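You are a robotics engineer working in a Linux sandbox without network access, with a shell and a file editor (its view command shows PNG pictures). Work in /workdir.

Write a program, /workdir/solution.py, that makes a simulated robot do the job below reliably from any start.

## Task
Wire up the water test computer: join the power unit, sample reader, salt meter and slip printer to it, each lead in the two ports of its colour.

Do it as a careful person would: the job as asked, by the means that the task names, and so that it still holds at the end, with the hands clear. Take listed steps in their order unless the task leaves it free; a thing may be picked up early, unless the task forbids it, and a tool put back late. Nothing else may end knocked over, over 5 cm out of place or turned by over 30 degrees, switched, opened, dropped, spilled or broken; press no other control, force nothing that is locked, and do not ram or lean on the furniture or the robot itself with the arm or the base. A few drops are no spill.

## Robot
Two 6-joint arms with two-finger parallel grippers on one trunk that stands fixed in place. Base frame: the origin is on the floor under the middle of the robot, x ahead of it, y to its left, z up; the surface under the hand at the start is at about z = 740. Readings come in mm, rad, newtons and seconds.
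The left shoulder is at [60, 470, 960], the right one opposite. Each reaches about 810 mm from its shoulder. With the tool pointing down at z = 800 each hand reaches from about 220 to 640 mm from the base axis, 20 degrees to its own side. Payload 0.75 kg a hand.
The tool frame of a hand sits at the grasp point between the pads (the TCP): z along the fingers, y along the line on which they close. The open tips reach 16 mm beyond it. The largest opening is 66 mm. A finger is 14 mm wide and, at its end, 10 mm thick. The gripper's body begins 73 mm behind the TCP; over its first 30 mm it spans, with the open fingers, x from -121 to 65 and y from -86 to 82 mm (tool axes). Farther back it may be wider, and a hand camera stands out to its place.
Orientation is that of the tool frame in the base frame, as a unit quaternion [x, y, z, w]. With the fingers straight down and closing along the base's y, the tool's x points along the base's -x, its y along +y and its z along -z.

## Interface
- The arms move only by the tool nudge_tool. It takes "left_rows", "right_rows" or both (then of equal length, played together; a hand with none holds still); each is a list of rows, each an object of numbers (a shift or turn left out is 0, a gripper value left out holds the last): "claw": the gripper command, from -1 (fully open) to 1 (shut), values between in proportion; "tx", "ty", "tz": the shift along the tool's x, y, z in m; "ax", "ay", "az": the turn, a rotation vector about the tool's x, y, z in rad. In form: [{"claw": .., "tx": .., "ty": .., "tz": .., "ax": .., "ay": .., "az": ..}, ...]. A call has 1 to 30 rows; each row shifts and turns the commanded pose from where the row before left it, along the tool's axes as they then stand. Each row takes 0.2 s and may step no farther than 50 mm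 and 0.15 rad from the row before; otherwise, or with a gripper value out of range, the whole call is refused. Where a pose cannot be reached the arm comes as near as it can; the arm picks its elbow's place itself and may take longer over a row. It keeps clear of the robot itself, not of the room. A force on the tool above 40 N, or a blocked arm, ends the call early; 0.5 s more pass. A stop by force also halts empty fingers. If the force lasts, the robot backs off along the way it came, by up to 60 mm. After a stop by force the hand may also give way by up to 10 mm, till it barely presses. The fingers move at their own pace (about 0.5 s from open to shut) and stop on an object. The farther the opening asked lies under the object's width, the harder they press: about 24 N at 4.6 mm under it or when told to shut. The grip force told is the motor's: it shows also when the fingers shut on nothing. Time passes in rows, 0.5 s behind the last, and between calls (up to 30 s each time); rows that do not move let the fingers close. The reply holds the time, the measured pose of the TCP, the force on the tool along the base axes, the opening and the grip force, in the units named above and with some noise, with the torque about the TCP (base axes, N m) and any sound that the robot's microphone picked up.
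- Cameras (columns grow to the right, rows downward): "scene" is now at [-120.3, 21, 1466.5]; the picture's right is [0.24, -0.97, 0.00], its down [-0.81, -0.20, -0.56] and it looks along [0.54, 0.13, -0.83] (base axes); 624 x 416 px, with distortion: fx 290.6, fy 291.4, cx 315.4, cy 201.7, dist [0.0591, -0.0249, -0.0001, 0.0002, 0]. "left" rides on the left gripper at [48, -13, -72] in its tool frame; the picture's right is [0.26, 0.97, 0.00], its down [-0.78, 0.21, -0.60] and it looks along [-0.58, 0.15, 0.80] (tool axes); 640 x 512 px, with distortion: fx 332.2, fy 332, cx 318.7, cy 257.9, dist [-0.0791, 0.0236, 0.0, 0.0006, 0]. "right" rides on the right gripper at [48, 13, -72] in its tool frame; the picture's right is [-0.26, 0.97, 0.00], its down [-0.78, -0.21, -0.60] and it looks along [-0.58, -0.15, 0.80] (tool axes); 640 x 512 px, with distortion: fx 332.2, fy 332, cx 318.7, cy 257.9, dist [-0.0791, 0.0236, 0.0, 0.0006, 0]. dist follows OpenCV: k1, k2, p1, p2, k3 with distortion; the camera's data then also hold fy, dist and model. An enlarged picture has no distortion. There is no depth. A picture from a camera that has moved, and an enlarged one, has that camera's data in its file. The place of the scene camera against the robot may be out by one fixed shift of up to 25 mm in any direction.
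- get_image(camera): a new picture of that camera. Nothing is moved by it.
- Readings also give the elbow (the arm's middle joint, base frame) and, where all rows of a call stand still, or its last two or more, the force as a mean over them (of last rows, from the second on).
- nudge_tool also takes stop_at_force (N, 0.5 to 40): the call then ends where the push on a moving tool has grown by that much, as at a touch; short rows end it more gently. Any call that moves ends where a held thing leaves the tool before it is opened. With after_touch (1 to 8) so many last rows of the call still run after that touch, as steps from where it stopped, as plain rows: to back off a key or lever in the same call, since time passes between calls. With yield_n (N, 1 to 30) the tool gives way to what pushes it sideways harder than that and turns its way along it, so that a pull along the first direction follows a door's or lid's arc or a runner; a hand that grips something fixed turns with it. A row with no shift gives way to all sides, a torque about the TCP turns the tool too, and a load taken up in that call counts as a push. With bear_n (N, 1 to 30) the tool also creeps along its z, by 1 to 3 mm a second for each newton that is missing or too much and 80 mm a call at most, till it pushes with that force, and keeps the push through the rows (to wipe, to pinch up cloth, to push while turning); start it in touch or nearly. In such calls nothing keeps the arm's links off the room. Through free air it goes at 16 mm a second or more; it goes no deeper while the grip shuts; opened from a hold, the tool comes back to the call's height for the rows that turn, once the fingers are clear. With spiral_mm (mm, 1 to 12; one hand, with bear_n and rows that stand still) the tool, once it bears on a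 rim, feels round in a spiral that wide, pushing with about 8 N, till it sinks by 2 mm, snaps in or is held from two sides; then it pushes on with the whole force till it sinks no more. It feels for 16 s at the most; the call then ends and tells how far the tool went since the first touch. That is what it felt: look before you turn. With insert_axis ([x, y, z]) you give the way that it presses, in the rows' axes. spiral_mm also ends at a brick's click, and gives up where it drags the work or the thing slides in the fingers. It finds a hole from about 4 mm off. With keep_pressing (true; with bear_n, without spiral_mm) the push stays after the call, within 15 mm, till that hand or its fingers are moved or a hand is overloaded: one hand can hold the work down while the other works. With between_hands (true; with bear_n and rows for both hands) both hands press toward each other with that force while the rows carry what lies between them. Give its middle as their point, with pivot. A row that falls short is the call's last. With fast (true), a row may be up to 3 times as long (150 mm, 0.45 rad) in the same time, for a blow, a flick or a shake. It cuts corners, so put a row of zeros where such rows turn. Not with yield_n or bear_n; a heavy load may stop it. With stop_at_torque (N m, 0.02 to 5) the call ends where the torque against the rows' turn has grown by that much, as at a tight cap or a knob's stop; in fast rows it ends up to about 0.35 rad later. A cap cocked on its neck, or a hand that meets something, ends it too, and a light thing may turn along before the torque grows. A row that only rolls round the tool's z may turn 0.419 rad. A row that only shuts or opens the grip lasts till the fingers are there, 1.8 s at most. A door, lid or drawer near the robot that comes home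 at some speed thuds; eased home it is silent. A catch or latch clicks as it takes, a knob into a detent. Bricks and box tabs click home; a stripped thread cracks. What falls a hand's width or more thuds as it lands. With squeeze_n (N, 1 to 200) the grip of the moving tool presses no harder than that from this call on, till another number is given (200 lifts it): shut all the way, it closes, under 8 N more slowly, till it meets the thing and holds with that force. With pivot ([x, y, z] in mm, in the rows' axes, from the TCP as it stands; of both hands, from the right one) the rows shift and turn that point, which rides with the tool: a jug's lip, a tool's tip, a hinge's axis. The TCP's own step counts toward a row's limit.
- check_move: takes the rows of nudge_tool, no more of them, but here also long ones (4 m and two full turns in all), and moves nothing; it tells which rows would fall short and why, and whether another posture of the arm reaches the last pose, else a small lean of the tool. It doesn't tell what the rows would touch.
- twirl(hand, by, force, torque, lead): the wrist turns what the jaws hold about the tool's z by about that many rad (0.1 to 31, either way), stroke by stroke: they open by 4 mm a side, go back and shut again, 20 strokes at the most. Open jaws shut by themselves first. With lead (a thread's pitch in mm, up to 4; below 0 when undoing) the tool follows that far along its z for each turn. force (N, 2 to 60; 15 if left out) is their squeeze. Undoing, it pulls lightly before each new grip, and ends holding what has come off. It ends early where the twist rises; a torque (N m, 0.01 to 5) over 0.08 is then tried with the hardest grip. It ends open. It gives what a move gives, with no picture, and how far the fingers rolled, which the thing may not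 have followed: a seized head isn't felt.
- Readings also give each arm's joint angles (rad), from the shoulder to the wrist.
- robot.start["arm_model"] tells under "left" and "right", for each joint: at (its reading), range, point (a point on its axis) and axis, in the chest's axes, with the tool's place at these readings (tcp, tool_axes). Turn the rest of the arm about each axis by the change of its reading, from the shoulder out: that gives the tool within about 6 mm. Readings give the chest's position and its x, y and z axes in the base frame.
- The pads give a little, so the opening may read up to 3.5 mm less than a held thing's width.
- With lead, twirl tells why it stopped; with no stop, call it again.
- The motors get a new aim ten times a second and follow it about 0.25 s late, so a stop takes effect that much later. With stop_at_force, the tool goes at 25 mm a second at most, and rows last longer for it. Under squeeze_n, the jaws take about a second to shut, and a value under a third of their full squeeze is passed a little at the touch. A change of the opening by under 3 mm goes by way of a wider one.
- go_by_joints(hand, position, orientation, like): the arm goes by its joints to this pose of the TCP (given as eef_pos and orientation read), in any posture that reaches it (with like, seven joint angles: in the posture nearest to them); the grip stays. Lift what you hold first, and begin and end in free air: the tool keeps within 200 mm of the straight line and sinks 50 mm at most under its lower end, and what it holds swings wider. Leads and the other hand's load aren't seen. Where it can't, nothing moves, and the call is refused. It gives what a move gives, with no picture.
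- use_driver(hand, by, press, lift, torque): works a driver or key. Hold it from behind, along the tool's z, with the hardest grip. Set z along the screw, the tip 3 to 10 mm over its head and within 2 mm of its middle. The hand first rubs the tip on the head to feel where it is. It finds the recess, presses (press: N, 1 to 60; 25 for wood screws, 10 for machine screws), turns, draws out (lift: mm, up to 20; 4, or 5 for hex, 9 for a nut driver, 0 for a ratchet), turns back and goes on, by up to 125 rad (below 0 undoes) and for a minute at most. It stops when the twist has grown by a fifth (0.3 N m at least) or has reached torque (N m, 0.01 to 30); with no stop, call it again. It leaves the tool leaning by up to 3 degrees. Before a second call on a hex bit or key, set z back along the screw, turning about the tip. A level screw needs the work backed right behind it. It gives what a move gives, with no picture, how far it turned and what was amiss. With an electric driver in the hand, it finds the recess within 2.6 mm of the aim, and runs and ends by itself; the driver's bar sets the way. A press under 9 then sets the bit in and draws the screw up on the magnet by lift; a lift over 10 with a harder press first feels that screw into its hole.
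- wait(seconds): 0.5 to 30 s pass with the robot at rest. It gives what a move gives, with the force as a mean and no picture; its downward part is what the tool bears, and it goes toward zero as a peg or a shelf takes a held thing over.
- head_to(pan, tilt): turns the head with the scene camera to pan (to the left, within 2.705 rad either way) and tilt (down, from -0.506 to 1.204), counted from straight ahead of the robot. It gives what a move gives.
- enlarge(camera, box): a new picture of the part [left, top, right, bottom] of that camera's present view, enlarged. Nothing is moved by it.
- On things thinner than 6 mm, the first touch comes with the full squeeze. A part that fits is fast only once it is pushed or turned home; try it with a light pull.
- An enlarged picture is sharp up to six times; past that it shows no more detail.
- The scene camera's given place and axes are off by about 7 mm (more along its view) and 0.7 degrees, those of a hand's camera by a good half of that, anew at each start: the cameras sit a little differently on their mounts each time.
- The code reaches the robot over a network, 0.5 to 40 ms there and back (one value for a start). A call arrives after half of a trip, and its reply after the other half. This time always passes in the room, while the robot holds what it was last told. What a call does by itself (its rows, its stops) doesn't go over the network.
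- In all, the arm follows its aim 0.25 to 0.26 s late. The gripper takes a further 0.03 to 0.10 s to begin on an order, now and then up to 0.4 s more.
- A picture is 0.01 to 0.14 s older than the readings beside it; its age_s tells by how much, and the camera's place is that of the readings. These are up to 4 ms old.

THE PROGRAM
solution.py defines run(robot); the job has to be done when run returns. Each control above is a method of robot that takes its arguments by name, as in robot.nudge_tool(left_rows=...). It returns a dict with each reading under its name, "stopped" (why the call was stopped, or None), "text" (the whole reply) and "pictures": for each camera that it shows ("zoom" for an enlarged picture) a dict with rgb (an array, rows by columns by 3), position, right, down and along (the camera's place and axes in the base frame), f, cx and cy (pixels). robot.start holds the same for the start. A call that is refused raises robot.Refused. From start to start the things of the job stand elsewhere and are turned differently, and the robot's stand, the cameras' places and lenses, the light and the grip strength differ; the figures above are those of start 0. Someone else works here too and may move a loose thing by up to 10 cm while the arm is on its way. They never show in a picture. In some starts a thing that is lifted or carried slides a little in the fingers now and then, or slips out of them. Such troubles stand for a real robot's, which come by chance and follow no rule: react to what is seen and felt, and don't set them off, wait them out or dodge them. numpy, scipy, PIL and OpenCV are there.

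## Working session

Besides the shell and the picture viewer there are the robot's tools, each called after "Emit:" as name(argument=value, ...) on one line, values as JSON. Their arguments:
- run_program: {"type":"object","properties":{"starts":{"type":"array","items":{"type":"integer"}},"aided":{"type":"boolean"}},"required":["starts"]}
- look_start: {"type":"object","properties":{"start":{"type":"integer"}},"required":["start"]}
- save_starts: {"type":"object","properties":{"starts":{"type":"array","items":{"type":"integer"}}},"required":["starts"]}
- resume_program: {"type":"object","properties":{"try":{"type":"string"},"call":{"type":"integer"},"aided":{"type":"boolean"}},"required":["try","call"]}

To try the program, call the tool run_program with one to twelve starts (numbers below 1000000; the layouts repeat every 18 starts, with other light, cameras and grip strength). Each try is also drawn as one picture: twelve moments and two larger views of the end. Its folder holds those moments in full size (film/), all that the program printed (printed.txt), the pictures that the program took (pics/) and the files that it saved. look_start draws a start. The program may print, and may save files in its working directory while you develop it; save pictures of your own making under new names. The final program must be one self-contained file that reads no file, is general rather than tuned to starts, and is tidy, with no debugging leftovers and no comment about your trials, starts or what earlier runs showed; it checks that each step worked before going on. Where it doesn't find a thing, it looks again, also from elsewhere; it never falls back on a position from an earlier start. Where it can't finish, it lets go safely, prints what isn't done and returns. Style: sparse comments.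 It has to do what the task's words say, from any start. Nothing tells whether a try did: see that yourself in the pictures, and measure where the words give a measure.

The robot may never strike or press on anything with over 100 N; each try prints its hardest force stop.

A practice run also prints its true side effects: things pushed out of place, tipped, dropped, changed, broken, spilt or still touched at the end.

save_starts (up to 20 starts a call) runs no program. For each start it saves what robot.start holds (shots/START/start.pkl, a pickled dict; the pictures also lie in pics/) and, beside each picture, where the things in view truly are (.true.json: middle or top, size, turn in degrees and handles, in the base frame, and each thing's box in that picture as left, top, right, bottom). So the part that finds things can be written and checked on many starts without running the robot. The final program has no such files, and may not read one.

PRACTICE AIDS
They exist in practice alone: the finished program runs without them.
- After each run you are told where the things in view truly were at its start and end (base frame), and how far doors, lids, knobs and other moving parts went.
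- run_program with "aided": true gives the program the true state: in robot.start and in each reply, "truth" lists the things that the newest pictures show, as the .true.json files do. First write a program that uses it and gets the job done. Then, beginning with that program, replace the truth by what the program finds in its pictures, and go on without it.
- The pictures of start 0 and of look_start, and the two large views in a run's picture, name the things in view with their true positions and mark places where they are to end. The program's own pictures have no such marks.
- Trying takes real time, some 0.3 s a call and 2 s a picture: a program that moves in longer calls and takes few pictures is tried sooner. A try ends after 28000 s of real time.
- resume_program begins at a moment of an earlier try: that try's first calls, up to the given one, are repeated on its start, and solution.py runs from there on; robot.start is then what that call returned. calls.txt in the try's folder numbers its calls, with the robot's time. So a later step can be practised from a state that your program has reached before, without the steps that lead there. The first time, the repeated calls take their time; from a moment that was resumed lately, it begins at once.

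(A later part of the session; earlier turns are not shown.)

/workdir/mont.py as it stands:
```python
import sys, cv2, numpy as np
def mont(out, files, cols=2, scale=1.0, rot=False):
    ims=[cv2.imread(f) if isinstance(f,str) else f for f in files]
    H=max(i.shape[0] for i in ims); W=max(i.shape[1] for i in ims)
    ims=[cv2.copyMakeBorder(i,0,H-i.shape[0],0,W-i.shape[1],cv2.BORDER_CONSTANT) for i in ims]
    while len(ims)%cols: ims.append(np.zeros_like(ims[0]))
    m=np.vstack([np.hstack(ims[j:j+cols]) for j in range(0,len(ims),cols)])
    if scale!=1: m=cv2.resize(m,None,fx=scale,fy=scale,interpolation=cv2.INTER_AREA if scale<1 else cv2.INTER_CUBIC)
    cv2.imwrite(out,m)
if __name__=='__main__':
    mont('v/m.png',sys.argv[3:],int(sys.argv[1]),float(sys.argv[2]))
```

```bash
cd /workdir && cat src/a_geom.py src/c_arm.py
```

```text
"""Wires up the water test computer: eight plugs into the ports of their colours."""
import itertools

import cv2
import numpy as np
from scipy import ndimage
from scipy.spatial.transform import Rotation

TABLE = 740.0
DEVICES = {"black": "power unit", "blue": "sample reader", "red": "salt meter", "yellow": "slip printer"}
COLOURS = tuple(DEVICES)
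DEVICE_TOP = {"black": 826, "blue": 843, "red": 820, "yellow": 870}
COMPUTER_TOP = 815
# The plate that the arms stand on.
PLATE_FRONT, PLATE_UNDERSIDE, PLATE_TOP = 181, 790, 850

# Plug frame: origin in the middle of the body, x toward the pin, z up.
BODY = np.array([15.0, 9.0, 7.5])
BODY_ROUND = 2.9
BOOT = ((-15.0, 4.87), (-25.0, 3.13))
PIN = {"black": (10.0, 2.3, 2.3), "red": (14.0, 1.8, 1.8), "blue": (9.0, 6.0, 2.3), "yellow": (13.0, 6.0, 4.0)}
FLAT_PINS = ("blue", "yellow")

# Port frame: origin in the middle of the hole's mouth, x into the device, z up.
DISC = 15.0
PORT_HEIGHT = 40.0
HOLE = {"black": (3.2, 3.2), "red": (2.2, 2.2), "blue": (6.5, 2.8), "yellow": (6.5, 4.5)}

# Finger corners as (x, outward from the pad, z) in the tool frame: at the tip, and 40 mm behind it.
FINGER = np.array([[5, 0, 16], [-5, 0, 16], [5, 1.5, 16], [-5, 1.5, 16],
                   [12.8, 3.7, -24], [-19, 3.7, -24], [12.8, 19.5, -24], [-12.8, 19.5, -24]])
HAND = np.array([(x, y, z) for z, xs in ((-73, np.linspace(-121, 65, 13)), (-125, (-121, 75)))
                 for x in xs for y in (-86, -30, 30, 86)])

# Points round a lying plug that the fingers may pass, by (x, y, z) in its frame.
AROUND = np.stack(np.meshgrid(np.arange(-30, 40.0), np.arange(-14, 15), np.arange(0, 31, 5), indexing="ij"), -1)

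# Points at a lead's height all over the table.
MAP_STEP = 1.5
MAP = np.stack(np.meshgrid(np.arange(100, 620, MAP_STEP), np.arange(-600, 660, MAP_STEP), [TABLE + 3], indexing="ij"), -1)[:, :, 0]


class Trouble(Exception):
    """A step did not work out."""


def pose(position=(0, 0, 0), axes=None):
    T = np.eye(4)
    T[:3, 3] = position
    if axes is not None:
        T[:3, :3] = axes
    return T


def turn(x=0.0, y=0.0, z=0.0):
    return pose(axes=Rotation.from_euler("xyz", [x, y, z], degrees=True).as_matrix())


def shift(x=0.0, y=0.0, z=0.0):
    return pose((x, y, z))


def inv(T):
    return pose(-T[:3, :3].T @ T[:3, 3], T[:3, :3].T)


def apply(T, points):
    if T.ndim > 2:
        return points @ T[:, :3, :3].transpose(0, 2, 1) + T[:, None, :3, 3]
    return np.asarray(points, float) @ T[:3, :3].T + T[:3, 3]


def to_vector(T):
    return np.r_[T[:3, 3], Rotation.from_matrix(T[:3, :3]).as_rotvec()]


def from_vector(v):
    return pose(v[:3], Rotation.from_rotvec(v[3:]).as_matrix())


def heading(T):
    return np.degrees(np.arctan2(T[..., 1, 0], T[..., 0, 0]))


def wrap(degrees):
    return (degrees + 180) % 360 - 180


def unit(v):
    return v / np.maximum(np.linalg.norm(v, axis=-1, keepdims=True), 1e-9)


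def hand_axes(yaw, tilt):
    """Fingers down, leaning forward by tilt toward the heading yaw."""
    return turn(z=yaw) @ turn(y=180 - tilt)


def ring(count):
    angles = np.arange(count) * 2 * np.pi / count
    return np.column_stack([np.cos(angles), np.sin(angles)])


def corners(half):
    return np.array(list(itertools.product((-1, 1), repeat=3))) * np.asarray(half, float)


def raised(T, height):
    return shift(z=height) @ T


def level(T):
    return pose(T[:3, 3]) @ turn(z=heading(T))


def distance(a, b):
    return np.linalg.norm(a[..., :3, 3] - b[..., :3, 3], axis=-1)


def excess(x):
    return np.maximum(x, 0) ** 2


PARK = (290, 480, 980)
CRUISE, OVERHEAD, LANE = 818.0, 885.0, 65.0


class Arm:
    """One arm: kinematics, moves that allow for the joints' friction, and its camera."""

    def __init__(self, robot, side):
        self.robot, self.side = robot, side
        self.sign = 1 if side == "left" else -1
        model, chest = robot.start["arm_model"][side], np.array(robot.start["chest position"])
        self.used = [i for i, axis in enumerate(model["axis"]) if np.any(axis)]
        self.zero, self.limits, self.axes, self.points = (
            np.array(model[key], float)[self.used] for key in ("at", "range", "axis", "point"))
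        self.axes, self.points = unit(self.axes), self.points + chest
        self.zero_tool = pose(model["tcp"] + chest, Rotation.from_matrix(np.transpose(model["tool_axes"])).as_matrix())
        self.links = np.linalg.norm(np.diff([*self.points[[1, 2, 4]], self.zero_tool[:3, 3]], axis=0), axis=1)
        self.lens = robot.start["pictures"][side]
        self.mount = None
        # From the scene camera's frame to the frame of this arm's readings.
        self.frame = np.eye(4)
        self.front = np.inf
        self.held, self.snapped = None, False
        self.read(robot.start)
        self.command = self.tool

    def forward(self, joints):
        T, axes, points = np.eye(4), [], []
        for axis, point, angle in zip(self.axes, self.points, joints - self.zero):
            axes.append(T[:3, :3] @ axis)
            points.append(apply(T, point))
            R = cv2.Rodrigues(axis * angle)[0]
            T = T @ pose(point - R @ point, R)
        T = T @ self.zero_tool
        return T, np.vstack([np.cross(axes, T[:3, 3] - points).T, np.transpose(axes)])

    def solve(self, target, seed=None):
        """Joint angles for a tool pose, and by how many mm they miss it."""
        joints = np.array(self.joints if seed is None else seed, float)
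        weight = np.repeat([1, 200], 3)
        for _ in range(40):
            T, J = self.forward(joints)
            miss = np.r_[target[:3, 3] - T[:3, 3], cv2.Rodrigues(target[:3, :3] @ T[:3, :3].T)[0].ravel()] * weight
            if np.linalg.norm(miss) < 0.01:
                break
            J = J * weight[:, None]
            step = J.T @ np.linalg.solve(J @ J.T + 9 * np.eye(6), miss)
            joints = np.clip(joints + step * min(1, 0.4 / np.abs(step).max()), *self.limits.T)
        return joints, np.linalg.norm(miss)

    def stretch(self, tools):
        """The wrist's distance from the shoulder, as a share of the most that it can be."""
        wrist = tools[..., :3, 3] - self.links[2] * tools[..., :3, 2]
        return np.linalg.norm(wrist - self.points[1], axis=-1) / self.links[:2].sum()

    def strain(self, tools):
        """How awkward these tool poses are for the joints and for the plate that the arms stand on."""
        upper, fore, hand = self.links
        along = tools[:, :3, 2]
        way = tools[:, :3, 3] - hand * along - self.points[1]
        span, out = np.linalg.norm(way, axis=1), unit(way * [1, 1, 0])
        slope = np.arcsin(way[:, 2] / span) - np.arccos(np.clip((span ** 2 + fore ** 2 - upper ** 2) / (2 * span * fore), -1, 1))
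        outward, sideways = np.sum(along * out, 1), np.abs(np.cross(out, along)[:, 2])
        ahead = outward * np.cos(slope) + along[:, 2] * np.sin(slope)
        bend = outward * np.sin(slope) - along[:, 2] * np.cos(slope)
        yaw = wrap(heading(tools) + 180)
        roll = np.maximum(np.abs(yaw - np.degrees(np.arctan2(out[:, 1], out[:, 0]))), np.abs(yaw) + 20)
        body = apply(tools, HAND)
        plate = np.minimum(PLATE_FRONT + 9 - body[..., 0], PLATE_TOP - body[..., 2]).max(1)
        return (excess((self.stretch(tools) - 0.92) / 0.018) + excess((0.3 - bend - 0.5 * sideways) / 0.08)
                + excess((-0.2 - ahead) / 0.06) + excess((roll - 105) / 14) + excess(plate / 5))

    def read(self, reply):
        self.tool = pose(reply[self.side + "_eef_pos"], Rotation.from_quat(reply[self.side + "_orientation"]).as_matrix())
        self.width, self.force = reply[self.side + "_width"], np.array(reply[self.side + "_ft_force"])
        self.joints = self.solve(self.tool, np.array(reply[self.side + "_joint angles"])[self.used])[0]

    def lead(self):
        """How far each joint's command is ahead of the joint."""
        return self.solve(self.command)[0] - self.joints

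    def band(self, tool):
        """The leads (falling, rising) within which friction keeps each joint still."""
        reach = np.linalg.norm(tool[:2, 3] - self.points[1, :2])
        return np.array([[-3, -13 - 0.032 * reach, -8, -2.7, -5, -3], [3, 7, 6, 2.7, 5, 3]]) / 1000

    def rows(self, path, pace=25.0):
        rows, last = [], self.command
        for target in path:
            start, swing = last, to_vector(inv(last) @ target)[3:]
            way = target[:3, 3] - start[:3, 3]
            count = int(max(np.linalg.norm(way) / pace, np.linalg.norm(swing) / max(0.12, pace / 400))) + 1
            for share in np.arange(1, count + 1) / count:
                now = pose(start[:3, 3] + share * way, start[:3, :3] @ Rotation.from_rotvec(share * swing).as_matrix())
                step = to_vector(inv(last) @ now) / [1000, 1000, 1000, 1, 1, 1]
                rows.append(dict(zip(("tx", "ty", "tz", "ax", "ay", "az"), step.tolist())))
                last = now
        return rows

    def can_follow(self, path):
        try:
            return "fall short" not in self.robot.check_move(**{self.side + "_rows": self.rows(path, 250)[:30]})["text"]
        except self.robot.Refused:
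            return False

    def send(self, rows, **options):
        try:
            reply = self.robot.nudge_tool(**{self.side + "_rows": rows}, **options)
        except self.robot.Refused as refusal:
            raise Trouble(f"the {self.side} arm refused a move: {refusal}")
        self.read(reply)
        self.snapped |= "snap" in "".join(line for line in reply["text"].splitlines() if "heard" in line)
        if reply["stopped"] or "commanded pose" in reply["text"]:
            self.command = self.tool
        if self.held is not None and self.width < 11:
            self.held = None
            raise Trouble("the plug slipped out of the fingers")
        return reply["stopped"]

    def drive(self, path, pace=25.0, opening=None, rest=0):
        """Commands these poses in turn, as they are."""
        rows = self.rows(path, pace) + [{}] * rest
        if opening is not None:
            rows[0]["claw"] = 1 - opening / 33
        self.command = path[-1]
        for first in range(0, len(rows), 30):
            stopped = self.send(rows[first:first + 30])
            if stopped:
                raise Trouble(f"the {self.side} arm was stopped: {stopped}")

    def move(self, *targets, pace=25.0, opening=None, rest=0, free=True):
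        """Moves through these poses, commanding each joint beyond its goal by its friction band."""
        path, goal, lead = [], self.joints, self.lead()
        for target in targets:
            before, goal = goal, self.solve(target, goal)[0]
            band = self.band(target)
            lead = np.where(np.abs(goal - before) < 0.0008, np.clip(lead, *band), np.where(goal > before, band[1], band[0]))
            path.append(target @ inv(self.forward(goal)[0]) @ self.forward(goal + lead)[0])
        self.drive(path, pace, opening, rest)
        if distance(self.tool, targets[-1]) > 30:
            self.command = self.tool
            raise Trouble(f"the {self.side} arm fell short")
        if free:
            # The true command is never told; what the joints did shows where it must be.
            lead, way = self.lead(), self.joints - before
            moved = (np.abs(way) > 0.003) & (way * (goal - before) > 0)
            likely = np.where(moved, np.where(way > 0, band[1], band[0]), np.clip(lead, *band))
            self.command = (self.command @ inv(self.forward(self.joints + lead)[0])
                            @ self.forward(self.joints + lead + 0.75 * (likely - lead))[0])

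    def settle(self, target, tolerance, tries=3):
        """Moves to the pose and corrects till the miss along each base axis is within tolerance."""
        for _ in range(tries):
            self.move(target, rest=2)
            note("miss", self.tool[:3, 3] - target[:3, 3])
            if np.all(np.abs(self.tool[:3, 3] - target[:3, 3]) < tolerance):
                return

    def travel(self, target, opening=None):
        """Goes there at a height that clears the leads, and along a lane that clears the devices."""
        ends = [raised(T, max(0, CRUISE - T[2, 3])) for T in (self.tool, target)]
        lane = []
        if abs(target[1, 3] - self.tool[1, 3]) > 25:
            for T in ends:
                T = shift(min(0, self.front - LANE - T[0, 3])) @ T
                body = apply(T, HAND)
                lane.append(raised(T, np.max(OVERHEAD - body[body[:, 0] > self.front - 10, 2], initial=0)))
        path = [self.tool]
        for T in (ends[0], *lane, ends[1]):
            if min(distance(T, path[-1]), distance(T, target)) > 4:
                path.append(T)
        self.move(*path[1:], target, pace=35, opening=opening)

    def park(self):
        home = pose(np.multiply(PARK, (1, self.sign, 1))) @ hand_axes(0, 0)
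        if distance(self.tool, home) > 25:
            self.travel(home)

    def grip(self, opening):
        if opening:
            self.held = None
        return self.send([{"claw": 1 - opening / 33}])

    def picture(self, box):
        return self.robot.enlarge(camera=self.side, box=[int(v) for v in box])["pictures"]["zoom"]

    def calibrate(self):
        """Finds where the camera truly sits from how it sees the fingers against the table."""
        best = -1
        for yaw in (0, -45, 45):
            self.move(pose((330, 200 * self.sign, 905)) @ hand_axes(yaw, -10), pace=40, opening=34)
            shots = []
            for opening in (34, 66):
                self.grip(opening)
                view = View(self.picture((120, 80, 520, 400)))
                view.camera = inv(self.tool) @ view.given
                shots.append((view, self.width))
            mount, support = fit_mount(shots)
            note("calibration", self.side, support, to_vector(inv(view.camera) @ mount))
            if support > best:
                best, self.mount = support, mount
            if best > 0.85:
                return

    def look(self, point, radius):
        """A view round this point, so many mm to each side, with the fingers masked."""
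        c = apply(inv(self.tool @ self.mount), point)
        size = np.array(self.lens["rgb"].shape[1::-1])
        scale = self.lens["f"] / max(c[2], 30)
        half = size / 2 * np.clip(2 * radius * scale / size[1], 1 / 6, 1)
        middle = np.clip(c[:2] * scale + [self.lens["cx"], self.lens["cy"]], half, size - half)
        view = View(self.picture(np.r_[middle - half, middle + half]), self.tool @ self.mount)
        view.hide_fingers(self.tool, self.width)
        return view
```

```bash
cd /workdir && cat src/b_vision.py
```

```text
class View:
    """An enlarged (undistorted) picture, white-balanced, with the camera's pose."""

    def __init__(self, picture, camera=None):
        self.f = picture["f"]
        self.centre = np.array([picture["cx"], picture["cy"]])
        self.given = pose(picture["position"], Rotation.from_matrix(
            np.column_stack([picture["right"], picture["down"], picture["along"]])).as_matrix())
        self.camera = self.given if camera is None else camera
        rgb = cv2.GaussianBlur(picture["rgb"].astype(np.float32), (0, 0), 1.0)
        sample = rgb[::4, ::4].reshape(-1, 3) + 1
        sample = sample[sample.mean(1) > np.percentile(sample.mean(1), 30)]
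        chroma = np.log(sample[:, ::2] / sample[:, 1:2])
        cast = np.median(chroma, 0)
        for width in (0.3, 0.15, 0.1):
            near = np.linalg.norm(chroma - cast, axis=1) < width
            cast = np.median(chroma[near], 0) if near.any() else cast
        self.rgb = rgb / np.exp([cast[0], 0, cast[1]]).astype(np.float32)
        self.grey = self.rgb.mean(2)
        self.size = np.array(self.grey.shape[::-1])
        self.hidden = np.zeros(self.grey.shape, np.uint8)

    def project(self, points):
        c = apply(inv(self.camera), points)
        return c[..., :2] / np.maximum(c[..., 2:], 1) * self.f + self.centre

    def scale(self, points):
        """Pixels per mm at these points."""
        return self.f / np.maximum(apply(inv(self.camera), points)[..., 2], 1)

    def ray(self, pixels):
        flat = (np.asarray(pixels, float) - self.centre) / self.f
        return np.concatenate([flat, np.ones_like(flat[..., :1])], -1) @ self.camera[:3, :3].T

    def at_height(self, pixels, z):
        ray, eye = self.ray(pixels), self.camera[:3, 3]
        return eye + ray * (z - eye[2]) / np.minimum(ray[..., 2:], -1e-3)

    def shows(self, pixels):
        inside = np.all((pixels > 3) & (pixels < self.size - 4), -1)
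        return inside & (sample_at(self.hidden, pixels) == 0)

    def hide_fingers(self, tool, width):
        for side in (-1, 1):
            c = finger(side, width)
            pixels = self.project(apply(tool, np.vstack([c[:4], c[:4] + 1.5 * (c[4:] - c[:4])])))
            cv2.fillConvexPoly(self.hidden, cv2.convexHull(pixels.astype(np.int32)), 255)
        margin = int(1.0 * self.scale(tool[:3, 3])) | 1
        self.hidden = cv2.dilate(self.hidden, np.ones((margin, margin), np.uint8))

    def hide_plug(self, T, colour):
        for solid in plug_solids(self, T, colour):
            outline = cv2.convexHull(self.project(apply(T, solid)).astype(np.int32))
            cv2.fillConvexPoly(self.hidden, outline, 255)
            cv2.polylines(self.hidden, [outline], True, 255, int(1.6 * self.scale(T[:3, 3])) + 1)

    def bluish(self):
        """Black plastic is slightly blue, which shadows are not."""
        r, _, b = np.moveaxis(cv2.GaussianBlur(self.rgb, (0, 0), 1.0), -1, 0)
        return np.clip(np.log((b + 4) / (r + 4)), -0.05, 0.15)

    def tint(self, colour):
        """An image that is high on that colour and falls off at its edge."""
        r, g, b = np.moveaxis(self.rgb, -1, 0)
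        if colour == "black":
            return 250 * self.bluish() - 45 * np.log(self.grey + 4)
        return {"red": r - np.maximum(g, b), "blue": b - np.maximum(r, g) / 2 - r / 2,
                "yellow": np.minimum(r, g) - b}[colour]

    def likeness(self, colour):
        """From 0 to 1, how much each pixel looks like a lead of that colour."""
        if colour != "black":
            return np.clip((self.tint(colour) / (self.rgb.max(2) + 15) - 0.12) / 0.2, 0, 1)
        small = cv2.resize(self.grey, None, fx=0.125, fy=0.125, interpolation=cv2.INTER_AREA)
        span = int(np.clip(self.scale(self.at_height(self.size / 2, TABLE)) * 6, 5, 41)) | 1
        ground = ndimage.grey_closing(np.pad(small, span), span)[span:-span, span:-span]
        ground = cv2.resize(ndimage.grey_erosion(ground, 3), tuple(self.size), interpolation=cv2.INTER_LINEAR)
        dull = np.clip((0.35 - np.ptp(self.rgb, axis=2) / (self.rgb.max(2) + 15)) / 0.1, 0, 1)
        shade = 1 - self.grey / (ground + 1)
        return np.clip((shade + 4 * self.bluish() - 0.48) / 0.16, 0, 1) * np.clip(10 * shade - 0.5, 0, 1) * dull


def sample_at(image, pixels):
    pixels = np.asarray(pixels)
    return ndimage.map_coordinates(image, [pixels[..., 1], pixels[..., 0]], order=1, mode="nearest")


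def finger(side, width):
    return (FINGER + [0, width / 2, 0]) * [1, side, 1]


def find_edges(image, pixels, normals, reach):
    """Offset along each normal to where the image falls most steeply, and by how much it falls."""
    steps = np.arange(-np.ceil(reach) - 2, np.ceil(reach) + 2.1, 0.5)
    profile = sample_at(image, pixels[:, None] + steps[None, :, None] * normals[:, None])
    fall, steps = profile[:, :-6] - profile[:, 6:], steps[3:-3]
    best = np.argmax((fall * np.exp(-0.5 * (steps / (1.2 * reach)) ** 2))[:, 1:-1], 1) + 1
    rows = np.arange(len(best))
    for _ in range(3):
        climb = (fall[rows, best + 1] > fall[rows, best]).astype(int) - (fall[rows, best - 1] > fall[rows, best])
        best = np.clip(best + climb, 1, len(steps) - 2)
    a, b, c = (fall[rows, best + k] for k in (-1, 0, 1))
    peak = (b >= a) & (b >= c)
    return steps[best] + np.clip(0.25 * (c - a) / np.maximum(2 * b - a - c, 1e-6), -0.5, 0.5), b * peak


class Fit:
    """A pose moved till a model's outlines lie on the picture's edges.

    parts holds (view, image, outline); outline(view, pose) gives model points and their outward
    image normals. prior is the expected pose, spread its doubt in mm and degrees along its own axes.
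    """

    def __init__(self, start, parts, spread, reaches=(3, 2, 1.2, 0.8, 0.5, 0.5), prior=None):
        prior = start if prior is None else prior
        pull = 1 / np.r_[spread[:3], np.radians(spread[3:])]
        self.pose, self.count, self.support, self.doubt = start, 0, 0.0, np.array(spread, float)
        for reach in reaches:
            slopes, gaps, weights = (np.concatenate(x) for x in zip(*(self.measure(*p, reach) for p in parts)))
            if len(gaps) < 8:
                self.count, self.support = 0, 0.0
                return
            off, step = to_vector(inv(prior) @ self.pose), np.zeros(6)
            for tolerance in reach * np.array([0.6, 0.4, 0.3, 0.2, 0.2]):
                w = weights / (1 + ((gaps - slopes @ step) / tolerance) ** 2) ** 2 / (0.1 + 0.3 * reach) ** 2
                system = slopes.T @ (slopes * w[:, None]) + np.diag(pull ** 2)
                step = np.linalg.solve(system, slopes.T @ (w * gaps) - pull ** 2 * off)
            self.pose = self.pose @ from_vector(step)
        self.count = len(gaps)
        self.support = float(np.mean((weights > 0.25) * np.exp(-0.5 * ((gaps - slopes @ step) / 0.25) ** 2)))
        self.doubt = np.sqrt(np.diag(np.linalg.inv(system))) * np.repeat([1, np.degrees(1)], 3)

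    def measure(self, view, image, outline, reach):
        points, normals = outline(view, self.pose)
        seen = view.shows(view.project(apply(self.pose, points)))
        points, normals = points[seen], normals[seen]
        if len(points) < 3:
            return np.zeros((0, 6)), np.zeros(0), np.zeros(0)
        pixels = view.project(apply(self.pose, points))
        scale = view.scale(apply(self.pose, points).mean(0))
        offsets, strengths = find_edges(image, pixels, normals, max(reach * scale, 1.5))
        moved = [view.project(apply(self.pose @ from_vector(1e-4 * e), points)) - pixels for e in np.eye(6)]
        slopes = np.column_stack([np.sum(m * normals, 1) for m in moved]) / 1e-4
        weights = np.clip(strengths / max(0.5 * np.percentile(strengths, 70), 6), 0, 1) ** 2
        weights *= view.shows(pixels + offsets[:, None] * normals)
        return slopes / scale, offsets / scale, weights


def along_edges(view, T, edges, inside, spacing=1.0):
    """Points along straight model edges, with image normals that point away from the point inside."""
    points, normals = [], []
    for a, b in edges:
        count = max(1, int(round(np.linalg.norm(b - a) / spacing)))
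        pa, pb, pc = view.project(apply(T, [a, b, inside]))
        normal = unit((pb - pa)[::-1] * [1, -1])
        points.append(a + (b - a) * (np.arange(count)[:, None] + 0.5) / count)
        normals.append(np.tile(normal * np.sign(normal @ (pa - pc)), (count, 1)))
    return np.vstack(points), np.vstack(normals)


def finger_outline(width):
    def outline(view, T):
        found = []
        for side in (-1, 1):
            c = finger(side, width)
            edges = [(c[0], c[2]), (c[1], c[1] + 0.6 * (c[5] - c[1])), (c[2], c[2] + 0.6 * (c[6] - c[2]))]
            if side * inv(T)[1] @ view.camera[:, 3] < width / 2 - 3:
                edges.append((c[0], c[1]))
            found.append(along_edges(view, T, edges, c[[0, 1, 2, 5, 6]].mean(0)))
        return tuple(np.vstack(x) for x in zip(*found))
    return outline


def plug_solids(view, T, colour):
    """Point clouds whose hulls are the body, the boot, the lead's first stretch and the pin."""
    eye = unit(apply(inv(T), view.camera[:3, 3]))
    across = unit(np.cross(eye, [0.8, 0.6, 0]))
    ball = ring(12) @ np.array([across, np.cross(eye, across)]) * BODY_ROUND
    body = (corners(BODY - BODY_ROUND)[:, None] + ball).reshape(-1, 3)
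    boot, lead = (np.vstack([np.column_stack([np.full(12, x), ring(12) * r]) for x, r in ends])
                  for ends in (BOOT, ((BOOT[1][0], 3.5), (-45, 4.0))))
    length, wide, high = PIN[colour]
    return body, boot, lead, corners((length / 2, wide, high)) + [BODY[0] + length / 2, 0, 0]


def hull(pixels):
    return cv2.convexHull(pixels.astype(np.float32), returnPoints=False).ravel()


def plug_outline(colour):
    def outline(view, T):
        solids = plug_solids(view, T, colour)
        pixels = [view.project(apply(T, s)) for s in solids]
        orders = [hull(p) for p in pixels]
        margin = 0.6 * view.scale(T[:3, 3])
        from_front = apply(inv(T), view.camera[:3, 3])[0] > BODY[0]
        found = []
        for k in (0, 1):
            loop = solids[k][orders[k]]
            edges = [(a, b) for a, b in zip(loop, np.roll(loop, 1, 0)) if np.linalg.norm(a - b) > 0.5]
            points, normals = along_edges(view, T, edges, loop.mean(0))
            keep = np.ones(len(points), bool)
            for other in (1 - k, 2, 3)[:2 + from_front]:
                shape = pixels[other][orders[other]].astype(np.float32)
                keep &= [cv2.pointPolygonTest(shape, tuple(p), True) < -margin
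                         for p in view.project(apply(T, points))]
            found.append((points[keep], normals[keep]))
        return tuple(np.vstack(x) for x in zip(*found))
    return outline


def oval_outline(wide, high, count):
    def outline(view, T):
        points = np.column_stack([np.zeros(count), ring(count) * [wide, high]])
        pixels = view.project(apply(T, points))
        normals = unit((np.roll(pixels, 1, 0) - np.roll(pixels, -1, 0))[:, ::-1] * [1, -1])
        return points, normals * np.sign(np.sum(normals * (pixels - pixels.mean(0)), 1))[:, None]
    return outline


def hole_outline(colour):
    wide, high = HOLE[colour]
    if colour not in FLAT_PINS:
        return oval_outline(wide, high, 24)
    edges = [(np.array([0, -wide + 0.7, s * high]), np.array([0, wide - 0.7, s * high])) for s in (-1, 1)]
    edges += [(np.array([0, s * wide, -high + 0.7]), np.array([0, s * wide, high - 0.7])) for s in (-1, 1)]
    return lambda view, T: along_edges(view, T, edges, np.zeros(3), 0.5)


def slide(T, parts, offsets):
    """Of the pose shifted by each of these offsets, the one whose outlines meet the most edge."""
    score = np.zeros(len(offsets))
    for view, image, outline in parts:
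        points, normals = outline(view, T)
        blur = max(0.4 * view.scale(T[:3, 3]), 1)
        soft = cv2.GaussianBlur(image, (0, 0), blur)
        slopes = [cv2.Sobel(soft, cv2.CV_32F, *d, scale=blur / 8) for d in ((1, 0), (0, 1))]
        pixels = view.project(apply(T, points)[None] + offsets[:, None])
        seen = view.shows(pixels)
        gx, gy = (sample_at(s, pixels) for s in slopes)
        fall = -(gx * normals[:, 0] + gy * normals[:, 1])
        score += np.sum(seen * np.maximum(fall, 0) ** 3 / (gx ** 2 + gy ** 2 + 1) / (np.abs(fall) + 4), 1)
    return pose(offsets[np.argmax(score)]) @ T


def grid(*spans):
    """All offsets within (reach, step) along each axis."""
    axes = [np.arange(-int(reach / step), int(reach / step) + 1) * step for reach, step in spans]
    return np.stack(np.meshgrid(*axes), -1).reshape(-1, len(spans)).astype(float)


def fit_mount(shots):
    """The hand camera's true place in the tool frame, from (view, opening) pictures of the fingers."""
    parts = [(view, -view.grey, finger_outline(width)) for view, width in shots]
    start = slide(np.eye(4), parts, grid((14, 1.4), (14, 1.4), (14, 1.4)))
    fit = Fit(start, parts, (10, 10, 10, 0.5, 0.5, 0.5), (2, 1.5, 1, 0.6, 0.5, 0.5), np.eye(4))
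    return inv(fit.pose) @ shots[0][0].camera, fit.support


def plug_template(view, T, colour, zoom):
    """Weights round the plug's middle: positive on body, boot and lead, negative just outside."""
    size = int(44 * view.scale(T[:3, 3]) * zoom)
    middle = view.project(T[:3, 3])
    masks = np.zeros((5, 2 * size + 1, 2 * size + 1), np.uint8)
    core = corners((7, 1.3, 1.3)) + [BOOT[1][0] - 7, 0, 0]
    for mask, solid in zip(masks, (*plug_solids(view, T, colour), core)):
        pixels = (view.project(apply(T, solid)) - middle) * zoom + size
        cv2.fillConvexPoly(mask, cv2.convexHull(np.round(pixels * 8).astype(np.int32)), 1, shift=3)
    body, boot, lead, pin, core = masks > 0
    gap = cv2.distanceTransform((~(body | boot)).astype(np.uint8), cv2.DIST_L2, 3) * 44 / size
    rim = (gap > 1) & (gap < 6) & ~lead & ~(pin & (colour == "black"))
    parts = ((0.72, body), (0.16, boot & ~body), (0.12, core & ~body & ~boot), (-0.9, rim))
    return sum(weight * mask / max(mask.sum(), 1) for weight, mask in parts).astype(np.float32)


def search_plugs(view, colour, allowed, guess=None):
    """Lying plugs of this colour at allowed places, as (score, pose), the best first."""
    height = TABLE + BODY[2] if guess is None else guess[2, 3]
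    scale = view.scale(view.at_height(view.size / 2, height) if guess is None else guess[:3, 3])
    zoom = min(1.0, 1.2 / scale)
    small, unknown = (cv2.resize(image.astype(np.float32), None, fx=zoom, fy=zoom, interpolation=cv2.INTER_AREA)
                      for image in (view.likeness(colour) * (view.hidden == 0), view.hidden > 0))
    mass = cv2.GaussianBlur(small, (0, 0), 5 * scale * zoom)
    blob = mass - 0.6 * cv2.GaussianBlur(small, (0, 0), 16 * scale * zoom)
    peaks = np.argwhere((blob == ndimage.maximum_filter(blob, 11)) & (mass > 0.55))
    peaks = peaks[np.argsort(-blob[tuple(peaks.T)])][:, ::-1]
    places = view.at_height((peaks + 0.5) / zoom - 0.5, height)
    pad = int(150 * scale * zoom)
    padded = cv2.copyMakeBorder(small + 0.4 * unknown, pad, pad, pad, pad, cv2.BORDER_CONSTANT, value=0.4)

    def match(peak, place, yaw):
        template = plug_template(view, pose(place) @ turn(z=yaw), colour, zoom)
        play = 12
        low, high = peak + pad - len(template) // 2 - play, peak + pad + len(template) // 2 + play + 1
        scores = cv2.matchTemplate(padded[low[1]:high[1], low[0]:high[0]], template, cv2.TM_CCORR)
        _, score, _, at = cv2.minMaxLoc(scores)
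        if guess is not None and abs(wrap(yaw - heading(guess))) > 90:
            score -= 0.08
        return score, pose(view.at_height((peak + at - play + 0.5) / zoom - 0.5, height)) @ turn(z=yaw)

    found = []
    for peak, place in [c for c in zip(peaks, places) if allowed(c[1]) and view.scale(c[1]) < 2.4 * scale][:8]:
        rough = max((match(peak, place, yaw) for yaw in range(0, 360, 15)), key=lambda m: m[0])[1]
        found.append(max((match(peak, place, heading(rough) + d) for d in range(-9, 10, 3)), key=lambda m: m[0]))
    return distinct([f for f in found if f[0] > 0.4], 17)


def distinct(found, gap):
    kept = []
    for item in sorted(found, key=lambda f: -f[0]):
        if all(np.linalg.norm(item[1][:3, 3] - other[1][:3, 3]) > gap for other in kept):
            kept.append(item)
    return kept


def fit_plug(view, colour, guess, spread=(6, 6, 6, 4, 4, 10)):
    parts = [(view, view.tint(colour), plug_outline(colour))]
    return Fit(guess, parts, spread, (4, 3, 2, 1.2, 0.8, 0.5, 0.5))


def fit_held(view, colour, guess, search=False):
    """The plug between the pads, where it can only have slid and pitched."""
    parts = [(view, view.tint(colour), plug_outline(colour))]
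    spread, reaches = (3, 0.7, 3, 1, 4, 1), (3, 2, 1.2, 0.8, 0.5, 0.5)
    best = Fit(guess, parts, spread, reaches)
    if search and best.support < 0.75:
        offsets = grid((12, 1), (0, 1), (9, 1)) @ guess[:3, :3].T
        fits = [Fit(slide(guess @ turn(y=pitch), parts, offsets), parts, spread, reaches[1:]) for pitch in range(-30, 31, 10)]
        best = max([best] + fits, key=lambda fit: fit.support * min(fit.count, 50))
    return best


def lead_shadow(view, colour, plug):
    """For each point of AROUND a lying plug, whether this view leaves room for a lead there."""
    unseen = view.hidden > 0
    masks = {c: view.likeness(c) for c in COLOURS}
    view.hide_plug(plug, colour)
    masks[colour] *= view.hidden == 0
    image = np.pad(np.maximum(np.max(list(masks.values()), 0), unseen), 1, constant_values=1)
    view.hidden = unseen.astype(np.uint8)
    return sample_at(image, view.project(apply(plug, AROUND)) + 1)


def port_parts(view, colour):
    pale = -view.rgb.min(2)
    hole = pale if colour in ("black", "blue", "red") else -view.grey
    return [(view, pale, oval_outline(DISC, DISC, 90)), (view, hole, hole_outline(colour))]


def disc_likeness(view, colour):
    if colour != "black":
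        return view.likeness(colour)
    dull = np.ptp(view.rgb, axis=2) < 0.3 * (view.rgb.max(2) + 15)
    return np.clip(2.2 - 3 * view.grey / np.percentile(view.grey, 85), 0, 1) * dull


def fit_port(view, colour, guess, reach, spread=(15, 15, 15, 5, 5, 6)):
    parts = port_parts(view, colour)
    sight = unit(guess[:3, 3] - view.camera[:3, 3])
    across = unit(np.cross(sight, [0, 0, 1]))
    offsets = grid((reach, 2.5), (reach, 1.0), (reach, 1.0)) @ [sight, across, np.cross(sight, across)]
    start = slide(guess, [(view, parts[0][1], oval_outline(DISC, DISC, 36))], offsets)
    rough = Fit(start, parts[:1], spread, (1.5, 1, 0.7), guess)
    fit = Fit(rough.pose, parts, spread, (0.8, 0.6, 0.5, 0.5), guess)
    within = view.project(apply(fit.pose, np.column_stack([np.zeros(48), ring(48) * 11])))
    within = within[view.shows(within)]
    if fit.count < 30 or len(within) < 8 or np.mean(sample_at(disc_likeness(view, colour), within)) < 0.5:
        fit.support = 0.0
    return fit


def search_ports(view, colour):
    """Free ports of this colour on upright faces toward the robot, as (score, pose)."""
    height = TABLE + PORT_HEIGHT
    pale = view.rgb.min(2)
    inside = disc_likeness(view, colour)
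    middle = view.at_height(view.size / 2, height)
    half = int(18 * view.scale(middle))

    def band(radius):
        mask = np.zeros((2 * half + 1, 2 * half + 1), np.float32)
        pixels = view.project(middle + np.column_stack([np.zeros(48), ring(48) * radius])) - view.project(middle)
        np.add.at(mask, tuple(np.clip(np.round(pixels + half).astype(int), 0, 2 * half).T[::-1]), 1 / 48)
        return mask

    response = cv2.filter2D(pale, -1, band(DISC + 0.7) - band(DISC - 3.5)) * cv2.filter2D(inside, -1, band(11))
    peaks = np.argwhere((response == ndimage.maximum_filter(response, half)) & (response > 5))
    found = []
    for peak in sorted(peaks, key=lambda p: -response[tuple(p)])[:8]:
        guess = pose(view.at_height(peak[::-1], height))
        fit = Fit(guess, [(view, -pale, oval_outline(DISC - 0.4, DISC - 0.4, 48))], (25, 25, 25, 1, 1, 3), (3, 2, 1.5))
        points = np.column_stack([np.zeros(48), ring(48)])
        rim, within = (view.project(apply(fit.pose, points * r)) for r in (DISC + 0.6, DISC - 3.5))
        step = sample_at(pale, rim) - sample_at(pale, within)
        score = np.mean((step > max(0.35 * np.median(step), 12)) * sample_at(inside, within) * view.shows(rim))
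        if score > 0.6:
            found.append((score + 0.2 * fit.support, pose(view.at_height(view.project(fit.pose[:3, 3]), height))))
    return found


def table_map(view, image):
    """The image as seen from straight above, on the points of MAP."""
    return cv2.remap((image * (view.hidden == 0)).astype(np.float32), view.project(MAP).astype(np.float32), None,
                     cv2.INTER_LINEAR)


def map_distance(mask):
    return ndimage.distance_transform_edt(~mask) * MAP_STEP


def search_crossings(view, pair, allowed):
    """Where these two leads cross, as (upper colour, place): round such a place their colours take turns."""
    bright, dark = sorted(pair, key=lambda colour: colour == "black")
    masks = {colour: table_map(view, view.likeness(colour)) > 0.6 for colour in COLOURS[1:]}
    grey = table_map(view, view.grey)
    masks["black"] = (grey < 0.68 * ndimage.grey_closing(grey, 7)) & (map_distance(np.any([grey < 1, *masks.values()], 0)) > 3.5)
    cells = np.argwhere((map_distance(masks[bright]) < 3) & (map_distance(masks[dark]) < 16) & allowed(MAP))
    signs, votes = masks[bright] * 1.0 - masks[dark], np.zeros(MAP.shape[:2])
    for cell, radius in itertools.product(cells, (11, 15, 19, 24, 30, 36)):
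        around = sample_at(signs, cell[::-1] + ring(150) * radius / MAP_STEP)
        around = around[np.abs(around) > 0.5] > 0
        votes[tuple(cell)] += np.sum(around != np.roll(around, 1)) == 4
    labels, count = ndimage.label(ndimage.binary_dilation(votes >= 3, iterations=5))
    tint, found = table_map(view, view.tint(bright)), []
    for spot in (votes * (labels == k) for k in range(1, count + 1)):
        if np.sum(spot >= 3) > 5:
            place = MAP[spot == spot.max()].mean(0)
            near = np.linalg.norm(MAP - place, axis=-1) < 20
            pieces = ndimage.label(near & (tint > 0.5 * np.median(tint[masks[bright] & near])), np.ones((3, 3)))[0]
            found.append((dark if np.sum(np.bincount(pieces.ravel())[1:] > 8) > 1 else bright, place))
    return found


def fit_seated(view, colour, guess, reach):
    """A port with a plug in it: the fits of the port's rim and of the plug."""
    hidden = view.hidden.copy()
    rim = [(view, -view.rgb.min(2), oval_outline(DISC - 0.2, DISC - 0.2, 72))]
    sight = unit(guess[:3, 3] - view.camera[:3, 3])
    across = unit(np.cross(sight, [0, 0, 1]))
    place = slide(guess, rim, grid((reach, 0.7), (reach, 0.7)) @ [across, np.cross(sight, across)])
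    view.hide_plug(place @ shift(-BODY[0]), colour)
    port = Fit(place, rim, (6, 6, 6, 1, 1, 3), (1.5, 1, 0.8))
    view.hidden = hidden
    parts = [(view, view.tint(colour), plug_outline(colour))]
    place = slide(port.pose @ shift(-BODY[0] - 5), parts, grid((7, 0.5), (2, 0.5)) @ port.pose[:3, :2].T)
    return port, Fit(place, parts, (5, 0.7, 0.2, 1, 0.5, 4), (1.5, 1, 0.8))
```

```bash
cd /workdir && cat src/z_debug.py t25.py lg.sh build.sh; ls; ls runs | tail -30
```

```text
import os, pickle, time
np.set_printoptions(suppress=True, linewidth=200, precision=1)
_calls = [0]; _pics = [0]


def _fmt(a):
    if isinstance(a, np.ndarray):
        if a.shape == (4, 4): return "<%d %d %d y%d>" % (*a[:3, 3], heading(a))
        if a.shape == (6,) and np.abs(a[3:]).max() < 3.2 and not getattr(a, "raw", 0): a = a * [1, 1, 1, 57.3, 57.3, 57.3]
        return "[" + " ".join("%.1f" % v for v in a.ravel()) + "]"
    if isinstance(a, (float, np.floating)): return "%.2f" % a
    if isinstance(a, (list, tuple)): return "(" + ", ".join(_fmt(x) for x in a) + ")"
    return str(a)


def note(*a):
    print("#%d p%d" % (_calls[0], _pics[0]), *[_fmt(x) for x in a], flush=True)


def extra(r):
    return [l for l in r["text"].split("\n") if not l.startswith(("left", "right", "chest", "head", "clock", "stops so far"))]


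_fit = Fit.__init__; _last = []
def _fit2(self, start, parts, *a, **k):
    _fit(self, start, parts, *a, **k)
    view = parts[0][0]
    if getattr(view, "number", None) is None: return
    img = getattr(view, "drawn", None)
    if img is None:
        img = view.drawn = (255 * (np.clip(view.rgb[..., ::-1], 0, 255) / 255) ** 0.75).astype(np.uint8).copy()
    img = img.copy()
    for v, _, o in parts:
        if v is view:
            px = v.project(apply(self.pose, o(v, self.pose)[0]))
            for p, s in zip(px, v.shows(px)):
                cv2.circle(img, tuple(np.clip(p * 4, -1e5, 1e5).astype(int).tolist()), 5, (0, 255, 0) if s else (255, 0, 255), -1, shift=2)
    cv2.putText(img, "p%d s%.2f" % (view.number, self.support), (5, 25), 0, 0.8, (0, 255, 255), 2)
    cv2.imwrite("dbg/%03d.jpg" % view.number, img)
Fit.__init__ = _fit2

_look = Arm.look
def _look2(self, *a, **k):
    v = _look(self, *a, **k); _pics[0] += 1; v.number = _pics[0]
    cv2.imwrite("dbg/%03d.jpg" % v.number, np.clip(v.rgb[..., ::-1], 0, 255).astype(np.uint8))
    pickle.dump(dict(pic=_last[0], camera=v.camera, tool=self.tool, width=self.width, side=self.side), open("dbg/%03d.pkl" % v.number, "wb"))
    return v
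Arm.look = _look2


_rec = []
_send = Arm.send
def _send2(self, rows, **options):
    before = dict(tool0=self.tool, joints0=self.joints.copy(), command=self.command, held=self.held is not None)
    try:
        return _send(self, rows, **options)
    finally:
        r = _reply[0]
        _rec.append(dict(before, n=_calls[0], side=self.side, rows=rows, options=options, tool=self.tool, joints=self.joints.copy(), after=self.command,
                         cj=self.solve(before["command"])[0], force=r[self.side + "_ft_force"], torque=r[self.side + "_torque"], clock=r["clock"], stopped=r["stopped"], width=self.width))
Arm.send = _send2
_reply = [None]


class _Robot:
    def __init__(self, r): self.r = r; self.start = r.start; self.Refused = r.Refused
    def __getattr__(self, n):
        f = getattr(self.r, n)
        def g(**k):
            _calls[0] += 1
            out = f(**k)
            if n == "nudge_tool": _reply[0] = out
            if n == "enlarge": _last[:] = [out["pictures"]["zoom"]]
            if n in ("nudge_tool", "go_by_joints", "wait") and extra(out): note("!!", str(extra(out)).replace("; the commanded pose is now the measured one", "")[:260])
            if n == "check_move" and "short" in out["text"]: note("check", out["text"][:130])
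            if n == "enlarge" and k["camera"] == "scene": pickle.dump(_last[0], open("dbg/s%03d.pkl" % _calls[0], "wb"))
            return out
        return g


_run = run
def run(robot):
    os.makedirs("dbg", exist_ok=True)
    import sys
    out = sys.stdout; sys.stdout = open("log.txt", "w")
    try: _run(_Robot(robot))
    finally:
        pickle.dump(dict(rec=_rec, start={k: v for k, v in robot.start.items() if k != "pictures"}), open("rec.pkl", "wb"))
        sys.stdout.close(); sys.stdout = out
        print("".join(l for l in open("log.txt") if not l.startswith("#"))[-900:])
# dry run of the planner on the true layouts (leads drawn as Bezier curves)
from layouts import *
import lib,sys
class R:
    Refused=Exception
    def check_move(self,**k): return {'text':''}
TOP={0:['yellow'],3:['yellow'],15:['yellow'],9:['yellow','black']}
BGR=dict(black=(30,30,30),blue=(255,80,0),red=(0,0,230),yellow=(0,190,220))
def curve(a,b):
    t=np.linspace(0,1,200)[:,None]
    for k in range(30,400,10):
        q=np.array([apply(a,[-25,0,0]),apply(a,[-25-k,0,0]),apply(b,[-25-k,0,0]),apply(b,[-25,0,0])])
        cv=(1-t)**3*q[0]+3*t*(1-t)**2*q[1]+3*t*t*(1-t)*q[2]+t**3*q[3]
        if np.linalg.norm(np.diff(cv,axis=0),axis=1).sum()>440: break
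    return np.vstack([np.linspace(apply(a,[15,0,0]),q[0],20),cv,np.linspace(q[3],apply(b,[15,0,0]),20)])
class FV:
    def __init__(s,st): s.st=st
    def likeness(s,c):
        m=np.zeros(MAP.shape[:2],np.float32); cv=curve(*s.st[c]); cv2.polylines(m,[((cv[:,1::-1]-MAP[0,0,1::-1])/1.5).astype(np.int32)],False,1,3); return m
lib.table_map=lambda v,m:m
ims=[]
for s in map(int,sys.argv[1:]):
    r=R(); r.start=pickle.load(open(f'shots/{s}/start.pkl','rb')); job=Job(r); b=job.bench
    ports,st,T=load(s); C=ports['red'][1]
    for c in COLOURS:
        for P in ports[c]: p=Port(c,P); p.on_computer=abs(P[1,3]-C[1,3])<130; b.ports.append(p)
    seated=[]; ups=list(TOP.get(s,['black'] if s in(1,2,13,14) else []))
    def survey(): b.views=[FV(st)]; b.loose={c:[P for P in st[c] if not any(P is q for q in seated)] for c in COLOURS}
    b.survey=survey; b.crossings=lambda *a:list(ups)
    o='%2d'%s; im=np.full((200,470,3),235,np.uint8); px=lambda p:(int((620-p[1])*0.4),int((620-p[0])*0.4))
    for c in COLOURS:
        for P in ports[c]: cv2.circle(im,px(P[:3,3]),5,BGR[c],-1)
        cv2.polylines(im,[np.array([px(p) for p in curve(*st[c])])],False,BGR[c],1)
    for k in range(25):
        m=job.next_move()
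        if not m: break
        port,wish=m
        try: arm,grasp,spot=job.plan(port,wish)
        except Trouble as e: o+=' !!'+str(e); break
        i=[P is port.plug for P in st[port.colour]].index(True); nm=port.colour[:3]+'RL'[b.ports_of(port.colour).index(port)]
        if port in job.far_pair() and ups and (wish or spot is None): ups.pop(0)
        if spot is None: new=port.place@shift(-15); seated.append(new); port.filled=True; o+=' '+nm
        else:
            new=spot.copy(); port.waits+=bool(wish); port.relays+=not wish
            o+=' %s%s(%d,%d,%d°%s%d)'%(nm,'w' if wish else 'r',-b.depth(new[:3,3]),new[1,3]-C[1,3]+31,heading(new),arm.side[0],round(np.degrees(np.arcsin(grasp[0,2]))))
            cv2.line(im,px(port.plug[:3,3]),px(new[:3,3]),(170,170,170),1); cv2.arrowedLine(im,px(apply(new,[-25,0,0])),px(apply(new,[25,0,0])),BGR[port.colour],3,tipLength=.3)
        st[port.colour][i]=new
    print(o,flush=True); cv2.putText(im,str(s),(3,15),0,.5,(0,120,0),2); cv2.rectangle(im,(0,0),(469,199),(0,0,0)); ims.append(im)
mont('v/m.png',ims,3,1)
#!/bin/bash
# usage: lg.sh run [from] [to]
d=$(ls -d /workdir/runs/$1* | head -1)
grep -v " miss " $d/log.txt | grep -v "!! \['stops so far[^']*'\]$" | sed "s/'stops so far[^']*', //; s/the \(left\|right\) tool went since the first touch/went/; s/stopped in row . (\(left\|right\) hand): //" | awk -v a=${2:-0} -v b=${3:-99999} '{ if ($0 ~ /^#/) {n=substr($1,2)+0}; if (n>=a && n<=b) print }' | cut -c1-${W:-170}
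#!/bin/bash
cd /workdir; cat src/[a-y]_*.py src/z_debug.py > solution.py; python3 -m py_compile solution.py
D.pkl
__pycache__
an1.py
an2.py
an3.py
an4.py
ba.py
bs.py
build.sh
ctl.py
d_task_v1.py
ds.py
exp1.py
exp2.py
j1.py
j10.py
j2.py
j3.py
j4.py
j5.py
j6.py
j7.py
j8.py
j9.py
kin.py
layouts.py
lg.sh
lib.py
mont.py
old
pics
runs
shots
solution.py
src
st1.py
start0
t1.py
t10.py
t11.py
t12.py
t13.py
t14.py
t15.py
t16.py
t17.py
t18.py
t19.py
t2.py
t20.py
t21.py
t22.py
t23.py
t24.py
t25.py
t3.py
t4.py
t5.py
t6.py
t7.py
t8.py
t9.py
tiles.py
tmap.py
v
010_start18
010_start7
011_start19
011_start20
011_start25
011_start27
011_start31
011_start32
012_start0
013_start7
013_start9
014_start9
015_start9
016_start9
017_start2
017_start33
018_start37
018_start39
018_start43
018_start48
019_start39
020_start36
020_start45
020_start49
020_start50
020_start51
020_start55
020_start56
020_start57
020_start61
```

```bash
cd /workdir && cat lib.py layouts.py && (time python3 t25.py 1 2 3 4 5 7) 2>&1 | tail -12
```

```text
import glob, pickle
for f in sorted(glob.glob('/workdir/src/[a-y]_*.py')): exec(open(f).read())
from mont import mont
def note(*a): pass
np.set_printoptions(suppress=True, linewidth=200, precision=2)
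def draw(view,T,outlines,img=None,col=(0,255,0),gamma=0.75):
    if img is None: img=(255*(np.clip(view.rgb[...,::-1],0,255)/255)**gamma).astype(np.uint8).copy()
    for o in outlines:
        P,n=o(view,T); px=view.project(apply(T,P))
        for p,s in zip(px,view.shows(px)): cv2.circle(img,tuple(np.clip(p*4,-1e5,1e5).astype(int)),5,col if s else (255,0,255),-1,shift=2)
    return img
from lib import *
import json
DEV={'black':'power unit','blue':'sample reader','red':'salt meter','yellow':'slip printer'}
def load(s):
    T={}
    for f in glob.glob(f'shots/{s}/pics/*.true.json'):
        for t in json.load(open(f))['things']: T.setdefault(t['name'],{})[tuple(t['centre'])]=t
    P=lambda t: pose(t['centre'])@turn(z=t['yaw']+90)
    C=P(list(T['test computer'].values())[0]); C[2,3]=780
    ports={};plugs={}
    for c,o,d in (('black',93,390),('red',31,-222),('blue',-31,240),('yellow',-93,-375)):
        D=P(list(T[DEV[c]].values())[0])@shift(-75) if DEV[c] in T else pose((C[0,3]-80,C[1,3]+d,0)); D[2,3]=780
        ports[c]=sorted([C@shift(-75,o),D],key=lambda T:T[1,3])
        plugs[c]=sorted((P(t)@shift(-4) for t in T[c+' plug'].values()),key=lambda T:T[1,3])
    return ports,plugs,T
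if __name__=='__main__':
    BGR=dict(black=(30,30,30),blue=(255,80,0),red=(0,0,230),yellow=(0,190,220))
    ims=[]
    for s in range(18):
        ports,plugs,T=load(s)
        im=np.full((190,470,3),235,np.uint8); px=lambda p:(int((620-p[1])*0.4),int((620-p[0])*0.4))
        for c in COLOURS:
            for P in ports[c]: cv2.circle(im,px(P[:3,3]),5,BGR[c],-1)
            for P in plugs[c]: cv2.arrowedLine(im,px(apply(P,[-25,0,0])),px(apply(P,[25,0,0])),BGR[c],3,tipLength=.3)
            if len(plugs[c])==2:
                a,b=plugs[c]; L=T.get(c+' lead')
                if L:
                    k=list(L.values())[0]['corners']; 
                    mid=np.mean(sorted(k,key=lambda q:q[0])[:2],0)
                    q=np.array([apply(a,[-25,0,0]),apply(a,[-230,0,0]),apply(b,[-230,0,0]),apply(b,[-25,0,0])])
                    t=np.linspace(0,1,30)[:,None]; cv=(1-t)**3*q[0]+3*t*(1-t)**2*q[1]+3*t*t*(1-t)*q[2]+t**3*q[3]
                    cv2.polylines(im,[np.array([px(p) for p in cv])],False,BGR[c],1)
        cv2.putText(im,str(s),(3,15),0,.5,(0,120,0),2); cv2.rectangle(im,(0,0),(469,189),(0,0,0)); ims.append(im)
    cv2.imwrite('v/m.png',np.vstack([np.hstack(ims[i:i+3]) for i in range(0,18,3)]))
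 1 redLw(153,-69,0°r26) yelRw(136,-159,0°r14) redR bluRw(192,110,0°l14) bluL blaLw(84,146,18°l14) blaR yelL yelR blaL bluR redL
 2 redLw(185,-195,0°r14) redR bluRw(77,39,0°l14) bluL blaLw(173,111,0°l14) blaR yelL blaL yelR bluR redLr(173,-69,0°r0) redL
 3 redLw(238,-175,89°r14) !!no arm reaches the red plug
 4 redLw(223,-213,89°r26) yelRw(96,-159,0°r14) redR bluRw(238,236,0°l14) bluL yelL blaR blaL yelR bluRr(167,92,0°l14) bluR redLr(188,-51,36°r14) redL
 5 redLw(216,-212,0°r14) redR bluRw(214,237,0°l14) !!no arm reaches the black plug
 7 redLw(210,-150,0°r-15) redRr(121,-420,-72°r-15) redR bluRw(66,48,-36°l26) bluL blaR yelLr(78,12,-18°l14) yelL blaL !!no arm reaches the yellow plug

real	0m53.100s
user	0m48.919s
sys	0m4.040s
```

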